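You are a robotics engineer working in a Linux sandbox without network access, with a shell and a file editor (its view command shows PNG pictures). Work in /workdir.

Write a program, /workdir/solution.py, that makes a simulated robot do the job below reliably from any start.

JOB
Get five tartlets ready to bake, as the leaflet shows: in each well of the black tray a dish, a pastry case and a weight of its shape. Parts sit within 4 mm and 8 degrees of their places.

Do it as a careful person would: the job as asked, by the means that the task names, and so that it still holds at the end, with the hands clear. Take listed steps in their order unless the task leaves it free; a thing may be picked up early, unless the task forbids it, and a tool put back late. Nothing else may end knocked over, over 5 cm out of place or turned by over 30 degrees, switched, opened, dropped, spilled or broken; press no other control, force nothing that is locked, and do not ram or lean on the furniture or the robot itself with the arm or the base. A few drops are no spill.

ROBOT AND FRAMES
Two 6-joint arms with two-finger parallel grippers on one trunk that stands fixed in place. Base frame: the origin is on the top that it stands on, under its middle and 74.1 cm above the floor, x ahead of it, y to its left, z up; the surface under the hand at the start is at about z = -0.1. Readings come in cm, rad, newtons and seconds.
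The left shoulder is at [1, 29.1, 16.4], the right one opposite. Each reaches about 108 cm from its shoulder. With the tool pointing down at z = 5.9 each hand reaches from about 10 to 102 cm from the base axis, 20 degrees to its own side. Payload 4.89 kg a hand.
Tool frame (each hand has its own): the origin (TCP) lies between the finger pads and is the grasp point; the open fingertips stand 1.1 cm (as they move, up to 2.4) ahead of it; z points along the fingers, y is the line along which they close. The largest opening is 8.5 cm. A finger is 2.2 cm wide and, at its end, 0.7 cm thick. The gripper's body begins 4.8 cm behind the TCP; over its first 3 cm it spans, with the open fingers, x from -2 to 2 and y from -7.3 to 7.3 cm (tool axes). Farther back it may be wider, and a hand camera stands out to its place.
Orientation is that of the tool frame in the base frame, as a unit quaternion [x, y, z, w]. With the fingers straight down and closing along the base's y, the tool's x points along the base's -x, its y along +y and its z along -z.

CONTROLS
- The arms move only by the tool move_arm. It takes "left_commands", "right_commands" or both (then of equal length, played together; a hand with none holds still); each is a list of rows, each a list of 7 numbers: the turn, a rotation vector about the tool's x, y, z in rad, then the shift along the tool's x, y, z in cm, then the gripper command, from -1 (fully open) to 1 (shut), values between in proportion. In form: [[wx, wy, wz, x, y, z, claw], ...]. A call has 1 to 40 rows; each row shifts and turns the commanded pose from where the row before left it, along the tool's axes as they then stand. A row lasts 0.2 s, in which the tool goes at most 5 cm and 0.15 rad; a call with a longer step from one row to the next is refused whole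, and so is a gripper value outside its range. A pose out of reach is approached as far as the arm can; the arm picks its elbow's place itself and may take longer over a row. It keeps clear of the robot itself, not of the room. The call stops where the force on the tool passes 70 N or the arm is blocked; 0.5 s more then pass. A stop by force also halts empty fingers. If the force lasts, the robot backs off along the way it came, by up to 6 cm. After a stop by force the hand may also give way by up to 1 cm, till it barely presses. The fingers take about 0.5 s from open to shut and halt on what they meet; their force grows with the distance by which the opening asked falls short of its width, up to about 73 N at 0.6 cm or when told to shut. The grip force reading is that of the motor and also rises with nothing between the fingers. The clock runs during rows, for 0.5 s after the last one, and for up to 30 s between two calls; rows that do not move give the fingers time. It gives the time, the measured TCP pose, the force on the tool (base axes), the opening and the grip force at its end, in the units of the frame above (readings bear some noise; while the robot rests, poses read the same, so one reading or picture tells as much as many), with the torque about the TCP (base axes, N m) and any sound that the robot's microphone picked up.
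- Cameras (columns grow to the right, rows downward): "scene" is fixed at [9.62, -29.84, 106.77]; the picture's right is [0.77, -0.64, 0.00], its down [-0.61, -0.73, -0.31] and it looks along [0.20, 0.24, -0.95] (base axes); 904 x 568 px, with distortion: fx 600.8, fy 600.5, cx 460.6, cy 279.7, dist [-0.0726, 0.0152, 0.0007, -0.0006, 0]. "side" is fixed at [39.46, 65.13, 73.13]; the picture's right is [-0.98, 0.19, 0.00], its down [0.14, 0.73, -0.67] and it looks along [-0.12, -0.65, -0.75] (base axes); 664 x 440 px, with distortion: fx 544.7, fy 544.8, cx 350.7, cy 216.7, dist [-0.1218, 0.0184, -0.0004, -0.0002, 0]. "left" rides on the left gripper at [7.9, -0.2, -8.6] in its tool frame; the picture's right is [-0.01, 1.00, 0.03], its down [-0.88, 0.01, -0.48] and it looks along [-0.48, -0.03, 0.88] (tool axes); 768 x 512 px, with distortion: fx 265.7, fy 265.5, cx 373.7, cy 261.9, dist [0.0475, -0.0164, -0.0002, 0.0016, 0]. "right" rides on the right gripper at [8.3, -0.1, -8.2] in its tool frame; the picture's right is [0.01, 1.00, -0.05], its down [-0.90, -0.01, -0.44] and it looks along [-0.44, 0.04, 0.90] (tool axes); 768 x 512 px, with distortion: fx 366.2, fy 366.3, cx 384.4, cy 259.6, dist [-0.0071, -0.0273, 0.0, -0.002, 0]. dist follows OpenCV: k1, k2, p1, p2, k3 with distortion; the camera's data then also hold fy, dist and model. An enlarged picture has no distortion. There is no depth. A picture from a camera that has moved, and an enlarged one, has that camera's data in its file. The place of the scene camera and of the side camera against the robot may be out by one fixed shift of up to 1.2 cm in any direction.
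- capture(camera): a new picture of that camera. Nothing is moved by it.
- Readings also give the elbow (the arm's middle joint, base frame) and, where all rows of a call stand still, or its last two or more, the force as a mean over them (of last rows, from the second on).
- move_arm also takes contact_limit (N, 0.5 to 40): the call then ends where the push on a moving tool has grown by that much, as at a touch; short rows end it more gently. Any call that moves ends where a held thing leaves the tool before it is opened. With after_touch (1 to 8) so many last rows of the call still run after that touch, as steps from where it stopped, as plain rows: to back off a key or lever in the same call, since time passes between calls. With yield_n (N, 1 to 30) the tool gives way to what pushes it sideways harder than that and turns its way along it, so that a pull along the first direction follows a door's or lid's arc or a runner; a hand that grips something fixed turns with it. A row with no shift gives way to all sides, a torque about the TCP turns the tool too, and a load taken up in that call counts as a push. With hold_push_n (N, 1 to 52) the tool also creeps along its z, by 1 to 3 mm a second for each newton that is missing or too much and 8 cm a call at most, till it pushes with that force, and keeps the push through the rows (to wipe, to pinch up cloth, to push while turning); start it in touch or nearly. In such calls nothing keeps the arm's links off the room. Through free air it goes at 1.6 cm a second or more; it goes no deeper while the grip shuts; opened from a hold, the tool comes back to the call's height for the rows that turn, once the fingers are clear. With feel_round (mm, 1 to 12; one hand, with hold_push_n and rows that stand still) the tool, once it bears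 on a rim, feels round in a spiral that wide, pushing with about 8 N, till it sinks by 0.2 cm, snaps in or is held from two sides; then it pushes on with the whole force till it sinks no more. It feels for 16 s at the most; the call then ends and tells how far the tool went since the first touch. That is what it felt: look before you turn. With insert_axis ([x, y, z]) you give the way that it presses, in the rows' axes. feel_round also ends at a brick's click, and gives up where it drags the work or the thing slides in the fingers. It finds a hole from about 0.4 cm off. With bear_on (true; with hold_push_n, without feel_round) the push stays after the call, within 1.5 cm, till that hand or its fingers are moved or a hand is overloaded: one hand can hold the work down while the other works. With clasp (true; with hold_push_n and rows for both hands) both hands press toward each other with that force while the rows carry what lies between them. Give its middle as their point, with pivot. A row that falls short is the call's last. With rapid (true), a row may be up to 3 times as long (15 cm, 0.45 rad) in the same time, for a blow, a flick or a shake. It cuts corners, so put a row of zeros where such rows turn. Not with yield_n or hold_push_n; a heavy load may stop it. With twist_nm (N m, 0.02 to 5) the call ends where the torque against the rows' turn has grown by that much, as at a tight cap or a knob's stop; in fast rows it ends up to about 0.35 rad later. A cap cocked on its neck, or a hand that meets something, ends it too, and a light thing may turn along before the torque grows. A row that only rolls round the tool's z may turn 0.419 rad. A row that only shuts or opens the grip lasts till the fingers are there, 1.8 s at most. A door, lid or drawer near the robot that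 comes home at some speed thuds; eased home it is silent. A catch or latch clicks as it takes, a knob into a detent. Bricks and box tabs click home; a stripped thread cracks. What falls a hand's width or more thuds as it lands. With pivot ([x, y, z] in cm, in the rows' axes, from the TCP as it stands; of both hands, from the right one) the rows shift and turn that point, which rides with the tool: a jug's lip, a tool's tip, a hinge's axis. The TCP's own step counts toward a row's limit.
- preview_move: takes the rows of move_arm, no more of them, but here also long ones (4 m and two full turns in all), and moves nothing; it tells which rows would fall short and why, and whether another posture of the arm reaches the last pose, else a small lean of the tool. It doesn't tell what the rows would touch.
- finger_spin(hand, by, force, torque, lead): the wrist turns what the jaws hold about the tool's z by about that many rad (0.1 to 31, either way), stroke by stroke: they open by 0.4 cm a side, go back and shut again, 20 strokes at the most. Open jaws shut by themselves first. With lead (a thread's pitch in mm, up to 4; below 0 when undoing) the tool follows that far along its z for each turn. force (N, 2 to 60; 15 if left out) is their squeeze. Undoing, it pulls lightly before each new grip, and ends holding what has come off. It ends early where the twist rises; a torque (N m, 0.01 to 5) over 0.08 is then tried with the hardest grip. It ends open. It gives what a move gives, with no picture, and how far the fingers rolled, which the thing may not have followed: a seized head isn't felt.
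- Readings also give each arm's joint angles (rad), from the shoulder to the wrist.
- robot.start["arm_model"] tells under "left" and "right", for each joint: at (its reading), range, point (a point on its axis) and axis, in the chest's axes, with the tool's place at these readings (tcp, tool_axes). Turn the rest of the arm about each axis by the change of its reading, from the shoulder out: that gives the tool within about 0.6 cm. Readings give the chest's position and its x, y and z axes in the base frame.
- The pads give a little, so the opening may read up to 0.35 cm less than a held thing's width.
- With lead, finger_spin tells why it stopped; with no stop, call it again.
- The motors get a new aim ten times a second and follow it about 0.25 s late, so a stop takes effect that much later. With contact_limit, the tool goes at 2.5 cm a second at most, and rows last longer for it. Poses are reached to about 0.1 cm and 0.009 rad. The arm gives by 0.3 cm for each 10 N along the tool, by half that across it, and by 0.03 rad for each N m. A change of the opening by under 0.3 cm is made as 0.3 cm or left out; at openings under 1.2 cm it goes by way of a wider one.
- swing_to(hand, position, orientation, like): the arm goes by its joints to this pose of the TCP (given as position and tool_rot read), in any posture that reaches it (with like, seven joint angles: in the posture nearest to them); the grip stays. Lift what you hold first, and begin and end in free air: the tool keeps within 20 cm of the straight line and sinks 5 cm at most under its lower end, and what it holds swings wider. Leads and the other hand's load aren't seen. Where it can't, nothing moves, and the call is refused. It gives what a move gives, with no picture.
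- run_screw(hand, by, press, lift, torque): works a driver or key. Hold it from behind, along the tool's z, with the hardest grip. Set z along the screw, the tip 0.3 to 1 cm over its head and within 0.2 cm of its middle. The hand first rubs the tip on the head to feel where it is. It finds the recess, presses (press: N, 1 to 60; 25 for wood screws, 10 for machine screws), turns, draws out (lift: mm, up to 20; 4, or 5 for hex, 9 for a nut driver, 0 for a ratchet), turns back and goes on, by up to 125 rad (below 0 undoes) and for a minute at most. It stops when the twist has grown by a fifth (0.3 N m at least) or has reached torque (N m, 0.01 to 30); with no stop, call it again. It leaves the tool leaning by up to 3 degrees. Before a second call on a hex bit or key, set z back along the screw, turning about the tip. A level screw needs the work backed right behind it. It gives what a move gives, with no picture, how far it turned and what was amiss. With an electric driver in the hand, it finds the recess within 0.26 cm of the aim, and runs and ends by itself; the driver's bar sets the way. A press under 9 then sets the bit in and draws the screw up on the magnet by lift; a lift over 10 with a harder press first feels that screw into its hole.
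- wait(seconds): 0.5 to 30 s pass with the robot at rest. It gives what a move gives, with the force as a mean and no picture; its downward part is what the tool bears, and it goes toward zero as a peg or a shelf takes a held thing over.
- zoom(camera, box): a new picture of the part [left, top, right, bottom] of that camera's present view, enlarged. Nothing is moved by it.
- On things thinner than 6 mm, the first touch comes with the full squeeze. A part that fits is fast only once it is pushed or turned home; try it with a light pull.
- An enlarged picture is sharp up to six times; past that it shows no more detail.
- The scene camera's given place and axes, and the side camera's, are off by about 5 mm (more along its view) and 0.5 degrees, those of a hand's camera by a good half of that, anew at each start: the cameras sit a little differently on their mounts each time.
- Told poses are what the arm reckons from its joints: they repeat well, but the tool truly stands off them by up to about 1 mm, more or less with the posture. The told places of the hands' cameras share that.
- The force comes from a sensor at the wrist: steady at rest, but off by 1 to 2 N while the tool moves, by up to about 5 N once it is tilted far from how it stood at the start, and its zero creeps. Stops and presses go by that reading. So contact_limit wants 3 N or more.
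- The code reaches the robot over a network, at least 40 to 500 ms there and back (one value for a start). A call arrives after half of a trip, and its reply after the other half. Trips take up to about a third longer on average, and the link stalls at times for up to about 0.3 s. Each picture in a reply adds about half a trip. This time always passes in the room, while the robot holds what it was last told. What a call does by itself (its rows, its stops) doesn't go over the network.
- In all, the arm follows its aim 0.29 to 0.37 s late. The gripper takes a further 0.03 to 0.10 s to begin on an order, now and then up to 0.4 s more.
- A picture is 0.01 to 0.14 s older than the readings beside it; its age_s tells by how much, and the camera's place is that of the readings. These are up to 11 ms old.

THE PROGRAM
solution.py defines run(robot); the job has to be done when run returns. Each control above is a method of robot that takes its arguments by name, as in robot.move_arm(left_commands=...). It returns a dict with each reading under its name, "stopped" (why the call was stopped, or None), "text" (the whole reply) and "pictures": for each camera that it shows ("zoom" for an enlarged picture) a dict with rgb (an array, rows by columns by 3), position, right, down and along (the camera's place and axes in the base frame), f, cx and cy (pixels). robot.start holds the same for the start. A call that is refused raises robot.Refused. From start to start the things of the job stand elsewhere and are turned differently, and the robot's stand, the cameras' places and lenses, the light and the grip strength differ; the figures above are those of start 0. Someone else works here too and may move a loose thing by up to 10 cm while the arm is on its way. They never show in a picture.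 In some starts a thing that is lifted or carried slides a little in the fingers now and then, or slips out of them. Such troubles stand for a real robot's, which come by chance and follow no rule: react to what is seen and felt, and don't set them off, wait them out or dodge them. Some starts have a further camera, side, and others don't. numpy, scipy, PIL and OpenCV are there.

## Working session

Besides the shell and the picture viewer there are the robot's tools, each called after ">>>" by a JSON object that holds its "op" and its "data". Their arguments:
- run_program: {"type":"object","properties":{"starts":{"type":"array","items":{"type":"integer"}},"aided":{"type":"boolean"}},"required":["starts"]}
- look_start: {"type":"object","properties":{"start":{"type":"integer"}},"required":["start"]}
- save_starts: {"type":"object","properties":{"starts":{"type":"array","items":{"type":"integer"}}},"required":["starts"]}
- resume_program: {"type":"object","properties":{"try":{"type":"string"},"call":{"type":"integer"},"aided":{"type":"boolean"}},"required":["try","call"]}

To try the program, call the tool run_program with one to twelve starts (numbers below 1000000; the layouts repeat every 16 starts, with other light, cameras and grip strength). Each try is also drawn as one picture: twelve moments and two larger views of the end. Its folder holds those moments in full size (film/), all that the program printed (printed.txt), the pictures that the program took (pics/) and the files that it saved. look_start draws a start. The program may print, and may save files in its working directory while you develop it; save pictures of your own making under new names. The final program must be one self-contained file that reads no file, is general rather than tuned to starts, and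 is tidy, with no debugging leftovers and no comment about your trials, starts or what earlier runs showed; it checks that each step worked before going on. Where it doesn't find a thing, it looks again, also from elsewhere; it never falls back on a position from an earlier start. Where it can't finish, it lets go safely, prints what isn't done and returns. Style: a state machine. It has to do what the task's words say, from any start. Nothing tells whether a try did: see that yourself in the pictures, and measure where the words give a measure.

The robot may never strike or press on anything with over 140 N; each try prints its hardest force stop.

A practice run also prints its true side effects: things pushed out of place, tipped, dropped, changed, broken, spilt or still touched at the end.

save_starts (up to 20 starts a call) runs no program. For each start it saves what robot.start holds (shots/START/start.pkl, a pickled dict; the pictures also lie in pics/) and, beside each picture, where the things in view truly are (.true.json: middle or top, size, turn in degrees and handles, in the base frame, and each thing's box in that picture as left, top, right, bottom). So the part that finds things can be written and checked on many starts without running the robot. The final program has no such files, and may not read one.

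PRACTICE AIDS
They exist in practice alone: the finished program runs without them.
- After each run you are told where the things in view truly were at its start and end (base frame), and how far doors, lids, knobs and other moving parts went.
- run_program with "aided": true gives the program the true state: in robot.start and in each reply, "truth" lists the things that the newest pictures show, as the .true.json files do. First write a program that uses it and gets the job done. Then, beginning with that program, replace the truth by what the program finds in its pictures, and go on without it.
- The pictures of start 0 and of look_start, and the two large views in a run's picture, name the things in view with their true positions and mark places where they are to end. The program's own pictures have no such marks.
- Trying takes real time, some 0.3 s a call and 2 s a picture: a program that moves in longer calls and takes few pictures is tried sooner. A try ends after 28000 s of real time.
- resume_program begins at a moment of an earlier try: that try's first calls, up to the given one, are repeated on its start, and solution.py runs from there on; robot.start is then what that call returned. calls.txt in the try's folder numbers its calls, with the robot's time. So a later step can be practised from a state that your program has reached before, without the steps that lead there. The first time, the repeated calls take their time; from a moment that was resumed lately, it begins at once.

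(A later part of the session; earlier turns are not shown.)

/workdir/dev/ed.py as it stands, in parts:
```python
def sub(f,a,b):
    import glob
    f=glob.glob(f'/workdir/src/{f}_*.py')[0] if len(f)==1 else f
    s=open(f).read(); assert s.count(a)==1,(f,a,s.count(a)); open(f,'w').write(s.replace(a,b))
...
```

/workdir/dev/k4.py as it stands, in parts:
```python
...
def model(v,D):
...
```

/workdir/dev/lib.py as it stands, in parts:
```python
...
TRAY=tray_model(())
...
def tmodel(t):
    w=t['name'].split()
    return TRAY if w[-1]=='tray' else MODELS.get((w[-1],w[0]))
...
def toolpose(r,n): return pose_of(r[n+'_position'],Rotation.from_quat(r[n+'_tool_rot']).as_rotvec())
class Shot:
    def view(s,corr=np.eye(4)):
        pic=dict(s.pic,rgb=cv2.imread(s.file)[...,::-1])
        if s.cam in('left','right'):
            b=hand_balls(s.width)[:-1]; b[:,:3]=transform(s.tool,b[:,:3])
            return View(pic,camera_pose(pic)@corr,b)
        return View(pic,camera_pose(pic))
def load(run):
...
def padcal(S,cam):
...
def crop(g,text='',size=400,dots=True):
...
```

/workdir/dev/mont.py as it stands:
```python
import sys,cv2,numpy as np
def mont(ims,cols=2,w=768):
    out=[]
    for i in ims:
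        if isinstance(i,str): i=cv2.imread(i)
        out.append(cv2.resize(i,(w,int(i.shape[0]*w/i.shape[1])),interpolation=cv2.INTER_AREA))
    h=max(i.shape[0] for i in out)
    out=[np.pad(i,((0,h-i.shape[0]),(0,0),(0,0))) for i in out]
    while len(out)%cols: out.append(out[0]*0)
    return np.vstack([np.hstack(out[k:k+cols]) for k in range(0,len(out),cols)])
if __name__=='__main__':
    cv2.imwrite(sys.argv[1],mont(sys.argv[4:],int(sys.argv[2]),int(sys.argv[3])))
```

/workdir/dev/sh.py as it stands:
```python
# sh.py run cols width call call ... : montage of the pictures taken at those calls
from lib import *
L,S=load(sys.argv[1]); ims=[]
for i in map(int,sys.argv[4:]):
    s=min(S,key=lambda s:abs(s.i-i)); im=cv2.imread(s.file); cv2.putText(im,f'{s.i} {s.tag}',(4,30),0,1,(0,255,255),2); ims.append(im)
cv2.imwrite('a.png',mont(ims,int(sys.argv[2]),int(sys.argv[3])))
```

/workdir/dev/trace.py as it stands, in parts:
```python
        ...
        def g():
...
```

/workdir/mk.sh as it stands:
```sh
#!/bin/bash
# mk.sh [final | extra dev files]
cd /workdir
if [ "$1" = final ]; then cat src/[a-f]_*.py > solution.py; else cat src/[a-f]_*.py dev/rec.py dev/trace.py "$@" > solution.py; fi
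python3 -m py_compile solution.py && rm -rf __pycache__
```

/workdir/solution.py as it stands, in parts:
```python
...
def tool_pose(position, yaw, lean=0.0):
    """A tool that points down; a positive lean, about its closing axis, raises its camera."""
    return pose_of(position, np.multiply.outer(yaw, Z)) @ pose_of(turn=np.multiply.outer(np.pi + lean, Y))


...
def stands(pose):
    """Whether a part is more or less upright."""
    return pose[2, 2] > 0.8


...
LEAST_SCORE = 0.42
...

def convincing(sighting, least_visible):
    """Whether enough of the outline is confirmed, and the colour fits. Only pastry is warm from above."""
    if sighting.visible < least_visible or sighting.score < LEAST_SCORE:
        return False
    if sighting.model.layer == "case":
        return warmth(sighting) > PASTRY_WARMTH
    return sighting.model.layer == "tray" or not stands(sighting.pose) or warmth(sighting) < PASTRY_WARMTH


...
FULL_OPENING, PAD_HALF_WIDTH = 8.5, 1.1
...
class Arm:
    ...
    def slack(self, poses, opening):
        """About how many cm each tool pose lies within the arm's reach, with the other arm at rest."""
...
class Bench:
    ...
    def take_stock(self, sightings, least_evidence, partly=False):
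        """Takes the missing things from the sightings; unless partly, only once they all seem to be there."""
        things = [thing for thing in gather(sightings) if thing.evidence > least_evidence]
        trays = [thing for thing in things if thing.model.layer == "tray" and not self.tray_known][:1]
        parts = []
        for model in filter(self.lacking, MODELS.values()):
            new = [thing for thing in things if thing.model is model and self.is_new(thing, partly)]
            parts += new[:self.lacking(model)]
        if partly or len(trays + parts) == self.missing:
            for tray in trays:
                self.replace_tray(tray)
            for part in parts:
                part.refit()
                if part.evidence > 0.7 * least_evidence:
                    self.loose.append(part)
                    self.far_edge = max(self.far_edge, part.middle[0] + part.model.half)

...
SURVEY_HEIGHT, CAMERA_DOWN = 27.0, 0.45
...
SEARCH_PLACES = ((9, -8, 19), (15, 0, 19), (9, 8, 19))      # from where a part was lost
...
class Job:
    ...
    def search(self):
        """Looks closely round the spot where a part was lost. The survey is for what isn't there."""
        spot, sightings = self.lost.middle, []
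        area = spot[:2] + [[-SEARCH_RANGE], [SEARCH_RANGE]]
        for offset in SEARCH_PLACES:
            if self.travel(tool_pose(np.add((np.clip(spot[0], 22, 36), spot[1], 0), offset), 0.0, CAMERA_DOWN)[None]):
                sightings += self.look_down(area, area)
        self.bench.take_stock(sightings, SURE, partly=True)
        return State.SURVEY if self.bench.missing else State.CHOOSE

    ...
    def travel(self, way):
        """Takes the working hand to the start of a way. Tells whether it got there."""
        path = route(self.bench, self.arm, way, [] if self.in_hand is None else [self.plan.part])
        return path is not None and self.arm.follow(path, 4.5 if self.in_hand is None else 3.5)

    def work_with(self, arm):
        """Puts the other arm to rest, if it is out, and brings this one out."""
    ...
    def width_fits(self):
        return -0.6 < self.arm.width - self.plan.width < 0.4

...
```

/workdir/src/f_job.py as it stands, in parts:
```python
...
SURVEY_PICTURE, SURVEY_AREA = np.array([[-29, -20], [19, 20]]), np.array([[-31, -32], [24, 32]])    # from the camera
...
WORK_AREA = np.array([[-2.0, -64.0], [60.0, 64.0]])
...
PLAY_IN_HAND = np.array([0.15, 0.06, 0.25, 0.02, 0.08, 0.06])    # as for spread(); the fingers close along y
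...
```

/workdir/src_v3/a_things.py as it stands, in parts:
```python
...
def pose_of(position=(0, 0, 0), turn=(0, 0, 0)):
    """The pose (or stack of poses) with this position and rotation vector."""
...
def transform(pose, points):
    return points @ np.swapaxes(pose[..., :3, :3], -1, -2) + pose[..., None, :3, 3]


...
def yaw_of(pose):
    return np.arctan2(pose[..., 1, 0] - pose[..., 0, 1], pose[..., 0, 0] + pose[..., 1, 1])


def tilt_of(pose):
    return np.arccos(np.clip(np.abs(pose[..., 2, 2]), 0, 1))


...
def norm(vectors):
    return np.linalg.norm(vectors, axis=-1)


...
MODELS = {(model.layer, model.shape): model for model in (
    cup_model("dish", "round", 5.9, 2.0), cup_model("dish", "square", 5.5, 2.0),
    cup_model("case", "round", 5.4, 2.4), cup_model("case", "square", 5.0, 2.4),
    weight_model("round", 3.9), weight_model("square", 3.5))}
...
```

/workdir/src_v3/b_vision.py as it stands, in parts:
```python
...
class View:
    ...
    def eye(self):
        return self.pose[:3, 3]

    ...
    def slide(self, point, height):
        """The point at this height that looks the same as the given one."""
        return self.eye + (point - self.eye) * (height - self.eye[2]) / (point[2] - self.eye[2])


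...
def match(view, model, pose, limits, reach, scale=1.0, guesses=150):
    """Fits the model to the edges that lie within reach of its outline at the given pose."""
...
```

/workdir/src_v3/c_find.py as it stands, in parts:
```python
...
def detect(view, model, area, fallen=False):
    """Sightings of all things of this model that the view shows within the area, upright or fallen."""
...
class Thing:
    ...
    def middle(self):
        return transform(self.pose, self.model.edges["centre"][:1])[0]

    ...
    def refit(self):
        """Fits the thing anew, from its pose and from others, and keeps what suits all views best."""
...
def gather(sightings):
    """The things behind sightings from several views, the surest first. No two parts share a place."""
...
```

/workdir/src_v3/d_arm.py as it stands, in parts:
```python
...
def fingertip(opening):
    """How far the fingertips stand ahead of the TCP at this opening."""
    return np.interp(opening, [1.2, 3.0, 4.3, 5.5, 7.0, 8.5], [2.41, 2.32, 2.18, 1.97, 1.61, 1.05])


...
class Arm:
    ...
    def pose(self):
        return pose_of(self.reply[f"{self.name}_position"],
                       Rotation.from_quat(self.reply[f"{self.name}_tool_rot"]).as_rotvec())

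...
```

View /workdir/dev/a.png

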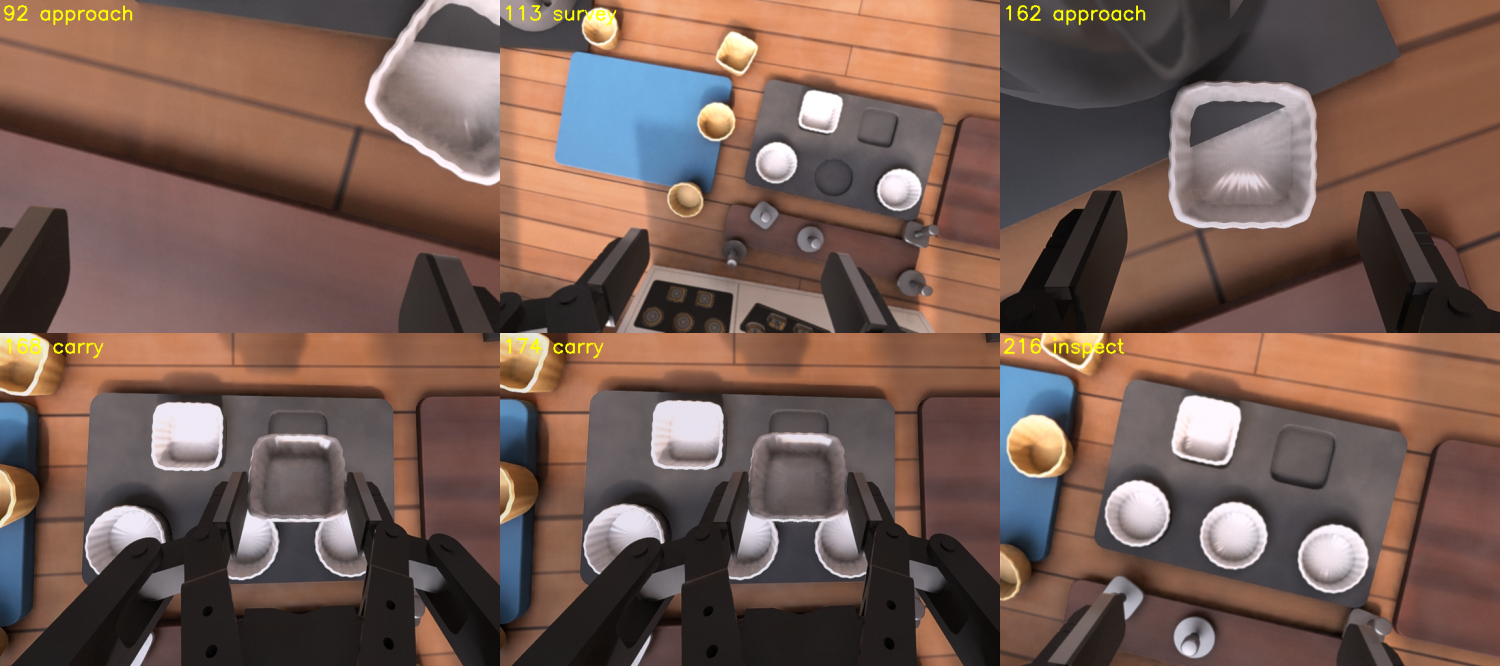

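```bash
cd /workdir/dev && export OMP_NUM_THREADS=1 OPENBLAS_NUM_THREADS=1 && cat lib.py && cat > q3.py <<'E'
from lib import *
L,S=load('025_start92')
for i in (92,160,162,168,174,194):
    l=L[i]
    for t in l['reply']['truth']:
        if 'dish' in t['name'] and 'square' in t['name'] or 'tray' in t['name']: print(i,t['name'],t['centre'],t['yaw'],t['tilt'])
    e=l['extra']
    if e['in_hand'] is not None:
        P=toolpose(L[i-1]['reply'],'left')@e['in_hand']; print('   believed',P[:3,3]-P[:3,2],np.degrees(yaw_of(P)),np.degrees(tilt_of(P)),'hold',e['hold'][:3,3])
    else: print('  part',e['pose'][:3,3],np.degrees(yaw_of(e['pose'])))
E
python3 q3.py; python3 sh.py 025_start92 2 760 162 168
```

```text
import glob,sys,pickle,time
for f in sorted(glob.glob('/workdir/src/[a-y]_*.py')): exec(compile(open(f).read(),f,'exec'))
from mont import mont
np.set_printoptions(precision=2,suppress=True,linewidth=200)
TRAY=tray_model(())
def img(v): return np.clip(np.exp(v.image)-25,0,255).astype(np.uint8)[...,::-1].copy()
def draw(im,s,text=''):
    v=s.view
    if s.edges is not None:
        for p,w,t in zip(v.project(transform(s.pose,s.edges['point'])),s.weights,s.edges['trust']):
            cv2.circle(im,tuple((p*16).round().astype(int)),20,(0,255,0) if w/t>0.35 else (0,0,255),-1,cv2.LINE_AA,4)
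    if text:
        p=v.project(s.pose[:3,3]).astype(int)
        cv2.putText(im,text,(int(p[0])-25,int(p[1])),0,0.45,(0,0,0),3); cv2.putText(im,text,(int(p[0])-25,int(p[1])),0,0.45,(0,255,255),1)
    return im
def tmodel(t):
    w=t['name'].split()
    return TRAY if w[-1]=='tray' else MODELS.get((w[-1],w[0]))
def tpose(t):
    m=tmodel(t); return pose_of(np.array(t['centre'])+[0,0,m.height/2],np.radians(t['yaw'])*Z)
def toolpose(r,n): return pose_of(r[n+'_position'],Rotation.from_quat(r[n+'_tool_rot']).as_rotvec())
class Shot:
    def view(s,corr=np.eye(4)):
        pic=dict(s.pic,rgb=cv2.imread(s.file)[...,::-1])
        if s.cam in('left','right'):
            b=hand_balls(s.width)[:-1]; b[:,:3]=transform(s.tool,b[:,:3])
            return View(pic,camera_pose(pic)@corr,b)
        return View(pic,camera_pose(pic))
def load(run):
    d=glob.glob('/workdir/runs/*'+run)[0] if not run.startswith('/') else run
    L=pickle.load(open(d+'/log.pkl','rb')); files=sorted(glob.glob(d+'/pics/*_zoom.png'),key=lambda f:int(f.split('/')[-1].split('_')[0]))
    out=[]; last=L[0]['reply']
    for i,l in enumerate(L):
        if 'left_position' in l['reply']: last=l['reply']
        if l['call']=='zoom' and len(out)<len(files):
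            s=Shot(); s.i=i; s.file=files[len(out)]; s.pic=l['pics']['zoom']; s.cam=l['kw']['camera']; s.tag=l['tag']; s.truth=l['reply'].get('truth'); s.extra=l.get('extra')
            if s.cam in('left','right'): s.tool=toolpose(last,s.cam); s.width=last[s.cam+'_width']
            out.append(s)
    return L,out
def padcal(S,cam):
    M=[]
    for s in S:
        if s.cam==cam and s.tag in('pads','measure_camera'):
            v=s.view(); v.blockers=NO_BALLS; P=s.tool@PAD_FRAME
            g=find_pads(v,P)
            C=between(v.pose,P@between(g.pose,v.pose)); M.append(np.r_[C[:3,3],turn_of(C),v.cast+warmth(g)])
    m=np.median(M,0); return pose_of(m[:3],m[3:6]),m[6],np.ptp(M,axis=0)

def crop(g,text='',size=400,dots=True):
    v=g.view; c=v.project(transform(g.pose,g.model.edges['centre'][:1]))[0]; h=(np.max(g.model.half)+1.5)*v.focal/((g.pose[:3,3]-v.eye)@v.pose[:3,2]); k=size/2/h
    M=np.array([[k,0,size/2-k*c[0]],[0,k,size/2-k*c[1]]]); im=cv2.warpAffine(img(v),M,(size,size),flags=cv2.INTER_CUBIC)
    if g.edges is not None and dots:
        for p,w,t in zip(v.project(transform(g.pose,g.edges['point']))*k+M[:,2],g.weights,g.edges['trust']):
            cv2.circle(im,tuple((p*16).round().astype(int)),24,(0,255,0) if w/t>0.35 else (0,0,255),-1,cv2.LINE_AA,4)
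    cv2.putText(im,text,(4,22),0,0.7,(0,0,0),4); cv2.putText(im,text,(4,22),0,0.7,(0,255,255),2)
    return im
92 tartlet tray [27.5, 8.1, -0.1] -96.0 0
92 square tartlet dish [22.7, 4.1, 0.7] 173.0 0
92 square tartlet dish [17.1, 43.9, 0.3] 156.0 0
  part [20.73 37.16  1.91] 3.181253087410293
160 tartlet tray [27.5, 8.1, -0.1] -96.0 0
160 square tartlet dish [22.7, 4.1, 0.7] 173.0 0
160 square tartlet dish [17.1, 43.9, 0.3] 156.0 0
  part [17.09 43.92  1.29] 65.68862390736201
162 tartlet tray [27.5, 8.1, -0.1] -96.0 0
162 square tartlet dish [22.7, 4.1, 0.7] 173.0 0
162 square tartlet dish [17.1, 43.9, 0.3] 156.0 0
  part [17.09 43.92  1.29] 65.68862390736201
168 tartlet tray [27.5, 8.1, -0.1] -96.0 0
168 square tartlet dish [22.7, 4.1, 0.7] 173.0 0
168 square tartlet dish [26.7, 12.6, 7.0] 173.0 31
   believed [26.13 12.6   7.4 ] -6.753657549948108 0.1520671793738927 hold [1.8  0.   1.52]
174 tartlet tray [27.5, 8.1, -0.1] -96.0 0
174 square tartlet dish [22.7, 4.1, 0.7] 173.0 0
174 square tartlet dish [26.7, 12.6, 6.9] 173.0 29
   believed [26.15 12.64  7.25] -6.284040926431231 0.10640632758166416 hold [1.8  0.   1.52]
194 tartlet tray [27.5, 8.1, -0.1] -96.0 0
194 square tartlet dish [22.7, 4.1, 0.7] 173.0 0
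194 square tartlet dish [31.4, -33.0, 1.3] 180.0 0
  part [ 31.3  -33.03   2.67] -0.18946701802376517
```

View /workdir/dev/a.png

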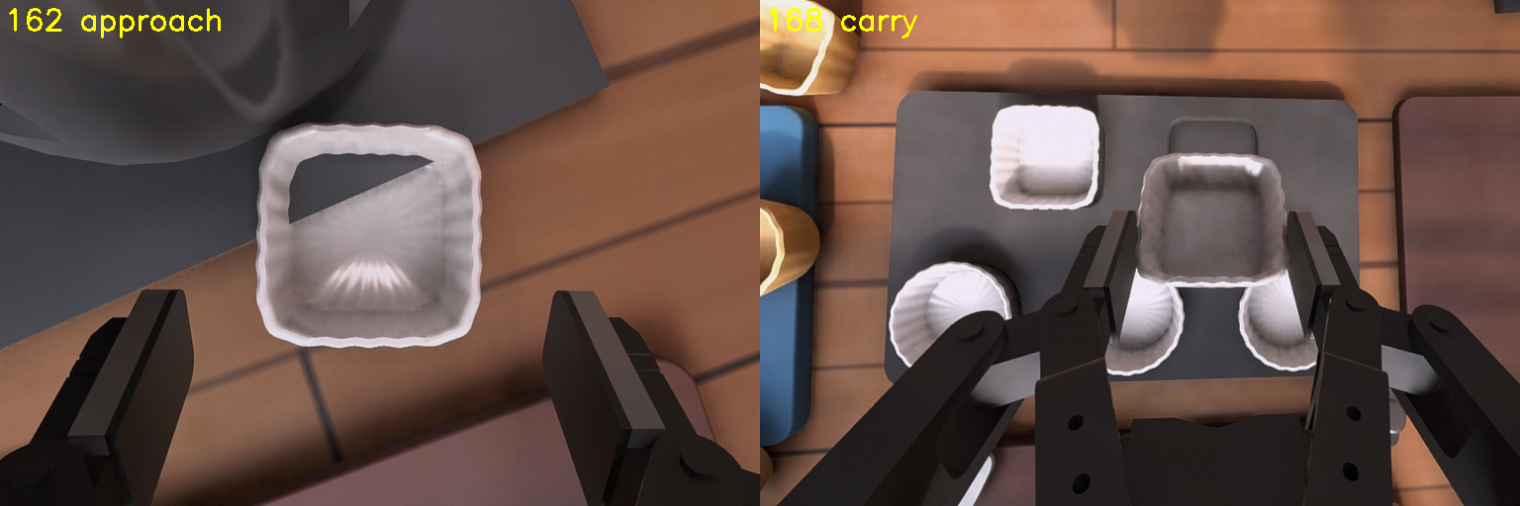

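```bash
cd /workdir/dev && export OMP_NUM_THREADS=1 OPENBLAS_NUM_THREADS=1 && cat > q4.py <<'E'
from lib import *
L,S=load('025_start92')
corr,cast,_=padcal(S,'right')
m=MODELS['dish','square']; ss=[]
for s in S:
    if s.i in (107,110,113):
        v=s.view(corr); v.cast=cast; area=np.clip(v.eye[:2]+SURVEY_AREA,*WORK_AREA)
        ss+=detect(v,m,area)+detect(v,m,area,True)
ims=[]
for t in gather(ss)[:5]:
    print(t.middle,np.degrees(np.arccos(t.pose[2,2])),t.evidence,[round(x.score,2) for x in t.sightings])
    t.refit(); print('   ',t.middle,np.degrees(np.arccos(t.pose[2,2])),t.evidence,[round(x.score,2) for x in t.sightings])
    ims+=[crop(g,f'{g.score:.2f} {t.middle.round()}',300) for g in t.sightings]
cv2.imwrite('a.png',mont(ims,5,300))
print([ (t['name'],t.get('centre',t.get('top')),t.get('size')) for t in L[0]['reply']['truth'] if not tmodel(t)])
E
python3 q4.py; grep -h -E "(survey|search) -> .* ev" ../runs/02[0-5]*/notes.txt | cut -c1-200
```

```text
[22.75  3.87  1.89] 0.3270893795813513 0.6077741487493893 [np.float64(0.65), np.float64(0.66)]
    [22.66  4.01  1.89] 0.0002666604502120795 0.6111417868867588 [np.float64(0.65), np.float64(0.66)]
[ 49.7  -13.16   2.23] 65.88252651413696 0.45138689523161923 [np.float64(0.8)]
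    [ 49.7  -13.05   2.25] 65.80066488863767 0.5288270890032506 [np.float64(0.88)]
[50.25 -9.72  1.2 ] 68.63187643896825 0.3958415492928936 [np.float64(0.75)]
    [50.35 -9.74  0.9 ] 68.89472303724155 0.4033770115430093 [np.float64(0.75)]
[ 47.98 -15.21   1.64] 113.41851786520441 0.38930315780757896 [np.float64(0.74)]
    [ 48.05 -15.17   1.49] 113.44766504693087 0.39111009483179404 [np.float64(0.74)]
[48.57 -8.85  0.79] 110.10549771751228 0.3692768608070769 [np.float64(0.72)]
    [48.73 -8.85  0.37] 110.30656951933685 0.3719389433551925 [np.float64(0.72)]
[]
[50 t=541] survey -> CHOOSE missing 0 round weight [32.   10.25  2.04] 77 ev0.71;
[139 t=698] survey -> CHOOSE missing 0 round weight [32.16 10.26  2.32] 91 ev0.62;
[161 t=737] survey -> CHOOSE missing 0 round weight [24.68 12.51  3.07] 19 ev0.36;
[231 t=858] survey -> CHOOSE missing 0 round weight [24.14 11.98  1.32] 111 ev0.59;
[277 t=952] survey -> CHOOSE missing 0 round weight [39.55 -6.73  1.44] 129 ev0.62;
[311 t=1019] survey -> CHOOSE missing 0 round weight [39.63 -6.71  1.34] 128 ev0.58;
[358 t=1122] survey -> CHOOSE missing 0 round weight [39.7  -6.75  1.35] 129 ev0.67;
[50 t=542] survey -> CHOOSE missing 0 round weight [31.98 10.24  1.94] 77 ev0.77;
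[89 t=606] search -> CHOOSE missing 0 round weight [31.98 10.24  1.94] 77 ev0.77;
[176 t=755] survey -> CHOOSE missing 0 round weight [31.23  9.77  0.33] 0 ev0.88;
[111 t=199] search -> CHOOSE missing 0 round dish [27.54 18.39  3.57] 16 ev1.39;
[127 t=244] search -> CHOOSE missing 0 round dish [32.18  9.15  3.67] 11 ev1.18;
[237 t=443] search -> CHOOSE missing 0 round case [28.83 -8.08  2.96] 13 ev0.63;
[295 t=547] survey -> CHOOSE missing 0 round case [29.44 -3.37  4.34] 34 ev0.83;
[343 t=626] search -> CHOOSE missing 0 round weight [45.52 10.1   2.14] 129 ev0.97;
[403 t=728] search -> CHOOSE missing 0 round weight [45.52 10.1   2.14] 129 ev0.97; round weight [38.   -3.03  1.69] 94 ev1.03;
[441 t=792] search -> CHOOSE missing 0 round weight [38.   -3.03  1.69] 94 ev1.03; round weight [45.53 10.11  2.16] 129 ev0.99;
[466 t=837] search -> CHOOSE missing 0 round weight [38.   -3.03  1.69] 94 ev1.03; round weight [45.45 10.    2.1 ] 130 ev0.83;
[497 t=883] search -> CHOOSE missing 0 round weight [45.45 10.    2.1 ] 130 ev0.83; round weight [37.86 -2.95  1.17] 94 ev0.62;
[522 t=929] search -> CHOOSE missing 0 round weight [45.45 10.    2.1 ] 130 ev0.83; round weight [37.94 -3.01  1.7 ] 94 ev1.08;
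[543 t=962] search -> CHOOSE missing 0 round weight [37.94 -3.01  1.7 ] 94 ev1.08; round weight [45.5  10.08  2.17] 129 ev0.97;
[568 t=1007] search -> CHOOSE missing 0 round weight [37.94 -3.01  1.7 ] 94 ev1.08; round weight [45.42  9.96  2.11] 129 ev0.84;
[602 t=1058] search -> CHOOSE missing 0 round weight [45.42  9.96  2.11] 129 ev0.84; round weight [37.84 -3.1   1.61] 95 ev0.72;
[632 t=1118] search -> CHOOSE missing 0 round weight [45.42  9.96  2.11] 129 ev0.84;
[670 t=1182] search -> CHOOSE missing 0 round weight [45.44  9.96  2.06] 130 ev0.88;
[695 t=1226] search -> CHOOSE missing 0 round weight [45.52 10.07  2.15] 129 ev1.02;
[716 t=1259] search -> CHOOSE missing 0 round weight [45.52 10.06  2.2 ] 129 ev0.99;
[741 t=1304] search -> CHOOSE missing 0 round weight [45.44  9.96  2.1 ] 129 ev0.85;
[762 t=1338] search -> CHOOSE missing 0 round weight [45.44  9.96  2.08] 130 ev0.83;
[787 t=1383] search -> CHOOSE missing 0 round weight [45.51 10.05  2.15] 129 ev0.97;
[808 t=1417] search -> CHOOSE missing 0 round weight [45.51 10.07  2.13] 129 ev1.00;
[833 t=1463] search -> CHOOSE missing 0 round weight [45.45  9.96  2.08] 129 ev0.86;
[858 t=1507] search -> CHOOSE missing 0 round weight [45.52 10.07  2.13] 129 ev0.99;
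[883 t=1552] search -> CHOOSE missing 0 round weight [45.44  9.96  2.14] 130 ev0.83;
[908 t=1597] search -> CHOOSE missing 0 round weight [45.51 10.05  2.19] 129 ev0.97;
[933 t=1642] search -> CHOOSE missing 0 round weight [45.44  9.96  2.09] 130 ev0.84;
[954 t=1676] search -> CHOOSE missing 0 round weight [45.45  9.95  2.1 ] 130 ev0.85;
[979 t=1723] search -> CHOOSE missing 0 round weight [45.52 10.07  2.18] 129 ev0.95;
[1000 t=1757] search -> CHOOSE missing 0 round weight [45.53 10.06  2.1 ] 129 ev0.99;
[1025 t=1802] search -> CHOOSE missing 0 round weight [45.44  9.95  2.14] 130 ev0.86;
[1056 t=1867] search -> CHOOSE missing 0 round weight [37.91 37.73  2.48] 111 ev0.85;
[418 t=704] search -> CHOOSE missing 0 square weight [34.45  9.4   1.18] 82 ev0.80;
[31 t=44] survey -> CHOOSE missing 0 round dish [25.42 16.95  2.84] 0 ev1.68;
[122 t=211] search -> CHOOSE missing 0 square dish [24.91 16.93  2.82] 0 ev1.16;
[228 t=378] search -> CHOOSE missing 0 round case [29.82 -2.66  4.57] 0 ev1.47;
[297 t=476] search -> CHOOSE missing 0 round weight [32.49 14.    1.66] 0 ev1.50;
[206 t=368] search -> CHOOSE missing 0 square case [ 25.07 -17.45   3.46] 20 ev1.21;
[345 t=611] search -> CHOOSE missing 0 square weight [ 28.93 -10.96   2.12] 108 ev0.93;
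[388 t=692] search -> CHOOSE missing 0 square weight [ 20.01 -30.65   1.04] 86 ev0.46;
[113 t=164] survey -> CHOOSE missing 0 square dish [ 49.9  -12.93   1.77] 67 ev0.82;
[34 t=71] survey -> CHOOSE missing 0 square case [ 35.5  -41.31   3.52] 0 ev0.42;
```

View /workdir/dev/a.png

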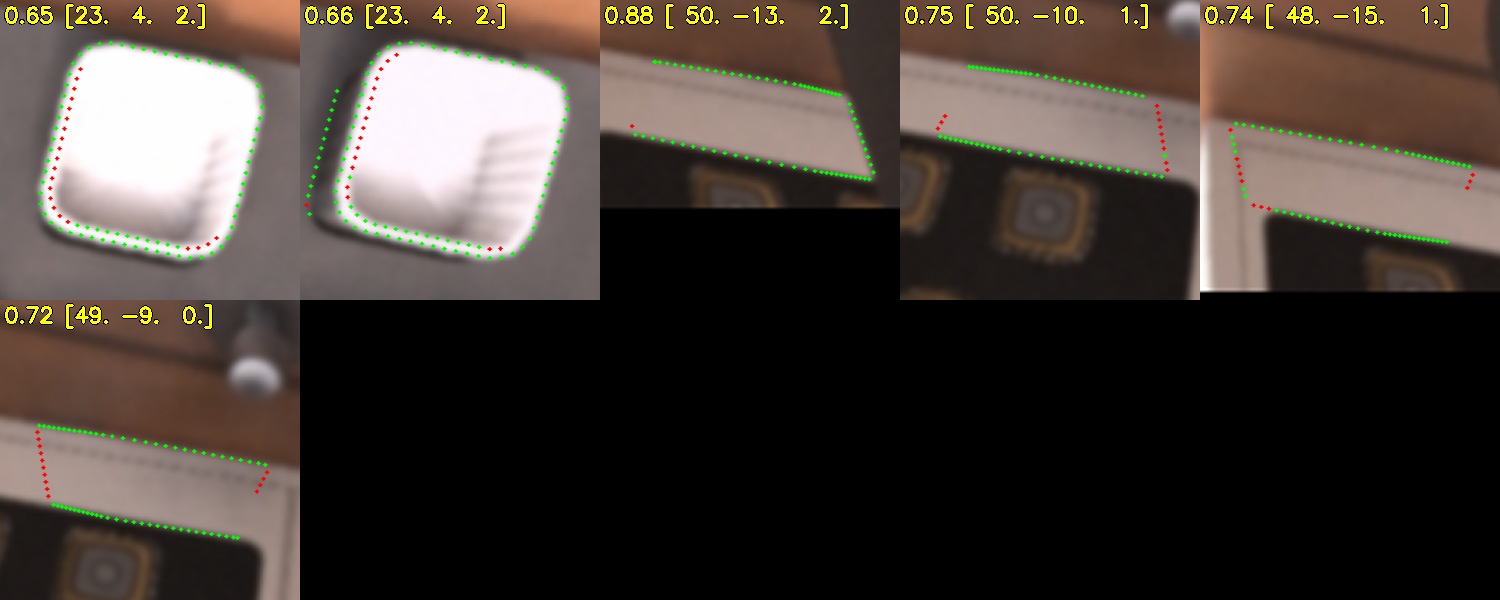

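```bash
cd /workdir/dev && export OMP_NUM_THREADS=1 OPENBLAS_NUM_THREADS=1 && cat > q5.py <<'E'
from lib import *
def closure(g):
    normals=g.edges["normal"]@g.pose[:3,:3].T@g.view.pose[:3,:2]
    a=np.arange(12)*np.pi/6
    sides=np.maximum(normals@[np.cos(a),np.sin(a)]/norm(normals)[:,None],0)**8
    return np.min(g.weights@sides/(g.edges["trust"]@sides+0.5))
out=[]
for run in sys.argv[2:]:
    L,S=load(run)
    groups=[]; cur=None
    for s in S:
        if s.tag in('search','survey'):
            if cur and cur[-1].tag==s.tag and s.i-cur[-1].i<14: cur.append(s)
            else: cur=[s]; groups.append(cur)
    for G in groups[:3]:
        G=G[:4]
        T=[t for s in G for t in s.truth if tmodel(t) and tmodel(t) is not TRAY]
        for m in MODELS.values():
            ss=[]
            for s in G:
                corr,cast,_=padcal(S,s.cam) if not hasattr(S[0],s.cam) else getattr(S[0],s.cam); setattr(S[0],s.cam,(corr,cast,0))
                if not hasattr(s,'v'): s.v=s.view(corr); s.v.cast=cast
                v=s.v; area=np.clip(v.eye[:2]+(SURVEY_AREA if s.tag=='survey' else np.array([[-22,-20],[14,20]])),*WORK_AREA)
                ss+=detect(v,m,area,True)
            for g in ss: g.cl=closure(g)
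            for thr in (0,0.15,0.25):
                for t in gather([g for g in ss if g.cl>=thr]):
                    if t.evidence<0.4: continue
                    d=[norm(t.middle[:2]-x['centre'][:2]) for x in T]; x=T[np.argmin(d)]
                    kind='TRUE' if min(d)<2.5 and tmodel(x) is m and x['tilt']>35 else 'near' if min(d)<2.0 else 'false'
                    if kind!='near': print(run,G[0].tag,G[0].i,thr,kind,m.name,t.middle,round(np.degrees(np.arccos(t.pose[2,2]))),f'ev {t.evidence:.2f}',np.array([g.score for g in t.sightings]),np.array([g.cl for g in t.sightings]),flush=True)
E
(timeout 560 python3 q5.py x 025_start92 025_start88 024_start89 024_start93 > o1 2>&1 &) ; timeout 560 python3 q5.py x 025_start99 024_start94 024_start95 021_start90 > o2 2>&1; sleep 5; cat o1 o2 | awk '{print $4,$5,$6,$7}' | sort | uniq -c; cat o1 o2 | grep -E " 0.25 | TRUE" | cut -c1-200
```

```text
      1 0 TRUE round case
     19 0 false round case
     40 0 false round dish
     39 0 false square case
     61 0 false square dish
      1 0.15 TRUE round case
      2 0.15 false square case
      1 0.15 false square dish
      1 0.25 false square case
024_start89 search 121 0.25 false square case [32.94 16.2   2.05] 122 ev 0.63 [0.54 0.57 0.57] [0.28 0.35 0.34]
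024_start89 search 231 0 TRUE round case [29.35 -3.45  4.51] 35 ev 0.68 [0.57 0.57 0.59] [0.42 0.19 0.13]
024_start89 search 231 0.15 TRUE round case [28.78 -3.84  2.86] 136 ev 0.44 [0.57 0.57] [0.42 0.19]
```

```bash
cd /workdir/dev && export OMP_NUM_THREADS=1 OPENBLAS_NUM_THREADS=1 && cat o1 o2 | grep " 0 false" | awk '{for(i=1;i<=NF;i++) if($i=="ev") print $(i+1),$0}' | sort -rn | head -12 | cut -c1-170; cat > q6.py <<'E'
from lib import *
def closure(g):
    normals=g.edges["normal"]@g.pose[:3,:3].T@g.view.pose[:3,:2]
    a=np.arange(12)*np.pi/6
    sides=np.maximum(normals@[np.cos(a),np.sin(a)]/norm(normals)[:,None],0)**8
    return np.min(g.weights@sides/(g.edges["trust"]@sides+0.5))
R={}
for run in sys.argv[2:]:
    L,S=load(run); cal={}
    for s in [s for s in S if s.tag in('search','survey')][:9]:
        T=[t for t in s.truth if tmodel(t) and tmodel(t) is not TRAY]
        if s.cam not in cal: cal[s.cam]=padcal(S,s.cam)
        v=s.view(cal[s.cam][0]); v.cast=cal[s.cam][1]; area=np.clip(v.eye[:2]+(SURVEY_AREA if s.tag=='survey' else np.array([[-22,-20],[14,20]])),*WORK_AREA)
        for m in MODELS.values():
            for g in detect(v,m,area):
                c=transform(g.pose,m.edges['centre'][:1])[0]
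                d=[norm(v.slide(c,x['centre'][2]+(1 if tmodel(x).layer!='weight' else -1))[:2]-x['centre'][:2]) for x in T] or [99]
                kind='false' if min(d)>2 else 'true' if tmodel(T[np.argmin(d)]) is m else 'near'
                R.setdefault((m.name,kind),[]).append((g.score,closure(g)))
for k in sorted(R): a=np.array(R[k]); print(k,len(a),'score',np.percentile(a[:,0],[0,5,50,95,100]),'clos',np.percentile(a[:,1],[0,5,25,50,95,100]))
E
(timeout 560 python3 q6.py x 025_start92 025_start88 024_start89 024_start93 025_start96 025_start97 > o1 2>&1 &) ; timeout 560 python3 q6.py x 025_start99 024_start94 024_start95 021_start90 025_start98 025_start101 > o2 2>&1; sleep 10; cat o1 o2
```

```text
1.06 025_start92 survey 107 0 false round dish [ 49.75 -12.77   2.18] 66 ev 1.06 [0.66 0.67 0.78] [0. 0. 0.]
0.95 024_start89 search 121 0 false square dish [35.92 -1.8   2.02] 91 ev 0.95 [0.66 0.67 0.68] [0. 0. 0.]
0.94 024_start94 search 222 0 false square dish [38.85  6.99  2.19] 85 ev 0.94 [0.64 0.66 0.7 ] [0. 0. 0.]
0.91 024_start89 search 231 0 false square dish [35.49 -7.02  1.14] 96 ev 0.91 [0.62 0.62 0.73] [0. 0. 0.]
0.89 025_start99 search 288 0 false square dish [48.65 -1.05  1.59] 101 ev 0.89 [0.61 0.61 0.73] [0. 0. 0.]
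0.87 024_start94 search 222 0 false square dish [39.42 -6.33  1.63] 98 ev 0.87 [0.62 0.65 0.65] [0. 0. 0.]
0.86 024_start94 search 116 0 false square case [31.21 18.98  3.46] 78 ev 0.86 [0.6  0.64 0.67] [0. 0. 0.]
0.84 024_start89 search 231 0 false round dish [35.33 -7.84  1.38] 95 ev 0.84 [0.57 0.61 0.71] [0. 0. 0.]
0.83 024_start95 search 200 0 false square dish [33.83 -4.55  2.99] 103 ev 0.83 [0.57 0.61 0.7 ] [0. 0. 0.]
0.83 024_start94 search 116 0 false square dish [30.67 19.26  3.81] 68 ev 0.83 [0.55 0.62 0.71] [0. 0. 0.]
0.82 024_start89 search 121 0 false square case [34.1  -4.12  2.41] 76 ev 0.82 [0.61 0.62 0.64] [0. 0. 0.]
0.80 024_start95 search 65 0 false square case [33.55  1.1   2.94] 93 ev 0.80 [0.57 0.63 0.65] [0. 0. 0.]
('round case', 'near') 1 score [0.68 0.68 0.68 0.68 0.68] clos [0.08 0.08 0.08 0.08 0.08 0.08]
('round case', 'true') 65 score [0.61 0.66 0.77 0.85 0.87] clos [0.   0.04 0.56 0.61 0.77 0.79]
('round dish', 'true') 70 score [0.58 0.63 0.76 0.83 0.89] clos [0.   0.12 0.51 0.55 0.71 0.83]
('round weight', 'near') 19 score [0.42 0.42 0.44 0.48 0.49] clos [0.21 0.22 0.22 0.25 0.31 0.32]
('round weight', 'true') 67 score [0.48 0.61 0.82 0.88 0.9 ] clos [0.05 0.19 0.52 0.69 0.78 0.81]
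('square case', 'true') 38 score [0.48 0.61 0.74 0.81 0.84] clos [0.23 0.41 0.52 0.58 0.71 0.75]
('square dish', 'near') 1 score [0.43 0.43 0.43 0.43 0.43] clos [0.07 0.07 0.07 0.07 0.07 0.07]
('square dish', 'true') 46 score [0.51 0.56 0.7  0.78 0.81] clos [0.   0.2  0.45 0.49 0.65 0.68]
('square weight', 'near') 19 score [0.42 0.43 0.44 0.5  0.55] clos [0.08 0.18 0.24 0.27 0.34 0.35]
('square weight', 'true') 57 score [0.44 0.51 0.8  0.87 0.88] clos [0.08 0.19 0.59 0.65 0.76 0.78]
('round case', 'true') 72 score [0.65 0.69 0.81 0.86 0.87] clos [0.35 0.5  0.58 0.68 0.8  0.82]
('round dish', 'true') 68 score [0.57 0.64 0.79 0.87 0.89] clos [0.   0.43 0.54 0.6  0.78 0.8 ]
('round weight', 'false') 1 score [0.49 0.49 0.49 0.49 0.49] clos [0.17 0.17 0.17 0.17 0.17 0.17]
('round weight', 'near') 21 score [0.42 0.42 0.44 0.48 0.49] clos [0.13 0.17 0.22 0.25 0.29 0.31]
('round weight', 'true') 67 score [0.53 0.7  0.83 0.88 0.9 ] clos [0.15 0.32 0.64 0.71 0.81 0.82]
('square case', 'false') 1 score [0.45 0.45 0.45 0.45 0.45] clos [0. 0. 0. 0. 0. 0.]
('square case', 'near') 1 score [0.52 0.52 0.52 0.52 0.52] clos [0. 0. 0. 0. 0. 0.]
('square case', 'true') 49 score [0.58 0.61 0.74 0.8  0.82] clos [0.44 0.46 0.56 0.6  0.71 0.72]
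('square dish', 'false') 2 score [0.43 0.43 0.43 0.43 0.43] clos [0.03 0.03 0.04 0.06 0.1  0.1 ]
('square dish', 'near') 1 score [0.44 0.44 0.44 0.44 0.44] clos [0.05 0.05 0.05 0.05 0.05 0.05]
('square dish', 'true') 44 score [0.58 0.62 0.71 0.78 0.8 ] clos [0.   0.42 0.46 0.51 0.64 0.71]
('square weight', 'near') 18 score [0.42 0.42 0.43 0.46 0.47] clos [0.02 0.04 0.19 0.25 0.3  0.3 ]
('square weight', 'true') 49 score [0.64 0.72 0.83 0.88 0.88] clos [0.34 0.42 0.59 0.67 0.77 0.78]
```

```bash
cd /workdir/dev && export OMP_NUM_THREADS=1 OPENBLAS_NUM_THREADS=1 && grep -h HELD ../runs/02[1-5]*/notes.txt | awk '{print $4,$5,$6}' | python3 -c "
import sys,numpy as np
R={}
for l in sys.stdin:
    a=l.split(); R.setdefault(a[0]+' '+a[1],[]).append(float(a[2]))
for k in R: print(k,len(R[k]),np.percentile(R[k],[0,5,25,50,95]).round(2))"; cat > q7.py <<'E'
from lib import *
for run in sys.argv[1:]:
    L,S=load(run); cal={}
    for s in S:
        if s.tag!='carry' or not s.extra or s.extra['in_hand'] is None: continue
        if s.cam not in cal: cal[s.cam]=padcal(S,s.cam)
        e=s.extra; m=MODELS[e['part']]; v=s.view(cal[s.cam][0]); ih=np.linalg.inv(e['hold'])
        squash=(e['scale']-s.width/m.grip_width)*(m.layer=='case'); sc=e['scale']+squash*(0.3*X-Y)
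        pivot=(fingertip(s.width)-0.4)*Z
        G=[match(v,m,s.tool@pose_of(pivot,a*Y)@pose_of(-pivot)@ih,PLAY_IN_HAND,0.9,sc) for a in (0,.2,-.2,.4,-.4,.6,-.6)]
        T=min((t for t in s.truth if tmodel(t) is m),key=lambda t:norm(t['centre']-s.tool[:3,3]))
        b=max(G,key=lambda g:g.score)
        if G[0].score<0.5 or b.score>G[0].score+0.03 or T['tilt']>4: print(run,s.i,m.name,'true tilt',T['tilt'],np.array([g.score for g in G]),np.array([np.degrees(tilt_of(g.pose)) for g in G]).round(),'err',transform(b.pose,np.array([[0,0,-m.height/2]]))[0]-T['centre'])
E
(python3 q7.py 025_start92 025_start88 024_start89 024_start93 025_start96 025_start97 > o1 2>&1 &) ; python3 q7.py 025_start99 024_start94 024_start95 021_start90 025_start98 025_start101 > o2 2>&1; sleep 10; cat o1 o2
```

```text
square dish 37 [0.34 0.5  0.6  0.63 0.72]
round dish 57 [0.09 0.17 0.6  0.63 0.68]
square case 35 [0.14 0.2  0.62 0.68 0.73]
round case 58 [0.55 0.6  0.65 0.68 0.74]
round weight 58 [0.11 0.17 0.6  0.65 0.79]
square weight 43 [0.15 0.17 0.5  0.68 0.82]
025_start92 168 square dish true tilt 31 [0.34 0.28 0.41 0.31 0.59 0.24 0.59] [ 0.  9. 10. 29. 28. 36. 30.] err [ 0.01 -0.08  0.08]
025_start92 174 square dish true tilt 29 [0.36 0.28 0.42 0.32 0.6  0.22 0.61] [ 0.  8. 10. 27. 28. 37. 29.] err [-0.03 -0.03  0.03]
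025_start92 349 square weight true tilt 1 [0.78 0.82 0.61 0.49 0.52 0.38 0.28] [ 1.  4.  7. 21. 19. 30. 33.] err [ 0.29 -0.02 -0.35]
025_start88 121 square dish true tilt 5 [0.64 0.61 0.63 0.42 0.5  0.36 0.37] [ 0.  4.  5. 16. 15. 33. 35.] err [-0.02  0.03 -0.01]
025_start97 40 round dish true tilt 5 [0.6  0.59 0.62 0.23 0.35 0.2  0.42] [ 5.  4.  5. 21. 22. 33. 39.] err [-0.07 -0.02  0.01]
025_start97 78 round dish true tilt 0 [0.65 0.61 0.67 0.44 0.7  0.3  0.66] [ 3.  1.  8. 16. 21. 33. 28.] err [-0.   -0.17 -0.16]
025_start97 156 round case true tilt 1 [0.64 0.64 0.5  0.6  0.49 0.31 0.7 ] [ 5.  6.  8.  8. 23. 27. 37.] err [0.35 0.11 0.19]
025_start97 252 square weight true tilt 0 [0.49 0.51 0.48 0.43 0.42 0.36 0.44] [ 1.  9.  7. 22. 15. 31. 39.] err [-0.12  0.04  0.27]
025_start97 286 square weight true tilt 0 [0.47 0.49 0.39 0.49 0.39 0.4  0.28] [ 1. 13.  8. 21. 12. 31. 24.] err [-0.05 -0.08  0.01]
025_start99 67 round dish true tilt 1 [0.68 0.63 0.7  0.49 0.78 0.28 0.76] [ 1.  2.  6.  9. 24. 32. 29.] err [ 0.17  0.01 -0.15]
025_start99 360 square weight true tilt 0 [0.41 0.37 0.37 0.39 0.33 0.31 0.15] [ 1. 12.  6. 21. 14. 32. 33.] err [ 0.13  0.11 -0.36]
024_start94 94 round dish true tilt 6 [0.54 0.51 0.5  0.25 0.34 0.21 0.37] [ 2.  1.  4. 19. 22. 34. 36.] err [0.09 0.14 0.01]
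024_start94 335 square weight true tilt 0 [0.5  0.47 0.44 0.4  0.41 0.31 0.36] [ 1. 10.  9. 20. 16. 32. 24.] err [ 0.06  0.05 -0.1 ]
024_start95 459 square weight true tilt 0 [0.47 0.46 0.46 0.45 0.35 0.36 0.43] [ 2. 11.  5. 19. 15. 34. 40.] err [-0.04  0.18  0.1 ]
024_start95 498 square weight true tilt 0 [0.45 0.44 0.45 0.42 0.37 0.35 0.46] [ 2. 10.  6. 19. 15. 34. 40.] err [ 0.05 -0.79  0.52]
024_start95 504 square weight true tilt 2 [0.48 0.51 0.5  0.48 0.41 0.39 0.47] [ 0. 11.  6. 19. 16. 29. 44.] err [-0.02  0.29  0.36]
024_start95 537 square weight true tilt 1 [0.49 0.5  0.43 0.44 0.43 0.38 0.4 ] [ 1.  7.  6. 20. 17. 34. 24.] err [-0.03  0.08  0.  ]
025_start98 183 square case true tilt 5 [0.62 0.61 0.6  0.3  0.43 0.22 0.3 ] [ 1.  1.  1. 14. 21. 27. 36.] err [ 0.07 -0.   -0.06]
025_start101 108 round dish true tilt 6 [0.58 0.53 0.59 0.37 0.43 0.28 0.46] [ 2.  3.  5. 17. 22. 30. 36.] err [ 0.08 -0.14 -0.32]
```

```bash
cd /workdir/dev && cat ed.py && cat > e1.py <<'E'
from ed import *
sub('c','''def convincing(sighting, least_visible):
    """Whether enough of the outline is confirmed, and the colour fits. Only pastry is warm from above."""
    if sighting.visible < least_visible or sighting.score < LEAST_SCORE:
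        return False
''','''def weakest_side(sighting):
    """The share of the outline that edges confirm, on the side where that is least."""
    normals = sighting.edges["normal"] @ sighting.pose[:3, :3].T @ sighting.view.pose[:3, :2]
    angles = np.arange(12) * np.pi / 6
    sides = np.maximum(normals @ [np.cos(angles), np.sin(angles)] / norm(normals)[:, None], 0) ** 8
    return np.min(sighting.weights @ sides / (sighting.edges["trust"] @ sides + 0.5))


def convincing(sighting, least_visible):
    """Whether enough of the outline is confirmed, and the colour fits. Only pastry is warm from above.

    A cup on its side is much like any strip between two lines, so it has to show on all sides.
    """
    if sighting.visible < least_visible or sighting.score < LEAST_SCORE:
        return False
    if sighting.model.layer != "weight" and not stands(sighting.pose) and weakest_side(sighting) < 0.18:
        return False
''')
sub('e','''"""Takes the missing things from the sightings; unless partly, only once they all seem to be there."""''',
 '''"""Takes the missing things from the sightings; unless partly, only if they all stand there."""''')
sub('e','if partly or len(trays + parts) == self.missing:','if partly or sum(stands(thing.pose) for thing in trays + parts) == self.missing:')
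sub('f','''        for offset in SEARCH_PLACES:
            if self.travel(tool_pose(np.add((np.clip(spot[0], 22, 36), spot[1], 0), offset), 0.0, CAMERA_DOWN)[None]):
''','''        poses = tool_pose(np.add((np.clip(spot[0], 22, 36), spot[1], 0), SEARCH_PLACES), 0.0, CAMERA_DOWN)
        self.work_with(max((self.arm, self.arm.other), key=lambda arm: min(*arm.slack(poses, FULL_OPENING), 0)))
        for pose in poses:
            if self.travel(pose[None]):
''')
sub('f','return -0.6 < self.arm.width','return -0.65 < self.arm.width')
E
python3 e1.py && cd .. && ./mk.sh && grep -n "0.65 <" solution.py
```

```text
def sub(f,a,b):
    import glob
    f=glob.glob(f'/workdir/src/{f}_*.py')[0] if len(f)==1 else f
    s=open(f).read(); assert s.count(a)==1,(f,a,s.count(a)); open(f,'w').write(s.replace(a,b))
def block(f,start,end,b):
    import glob
    f=glob.glob(f'/workdir/src/{f}_*.py')[0] if len(f)==1 else f
    s=open(f).read(); assert s.count(start)==1,(f,start); i=s.index(start); j=s.index(end,i+1); open(f,'w').write(s[:i]+b+s[j:])
1467:        return -0.65 < self.arm.width - self.plan.width < 0.4
```

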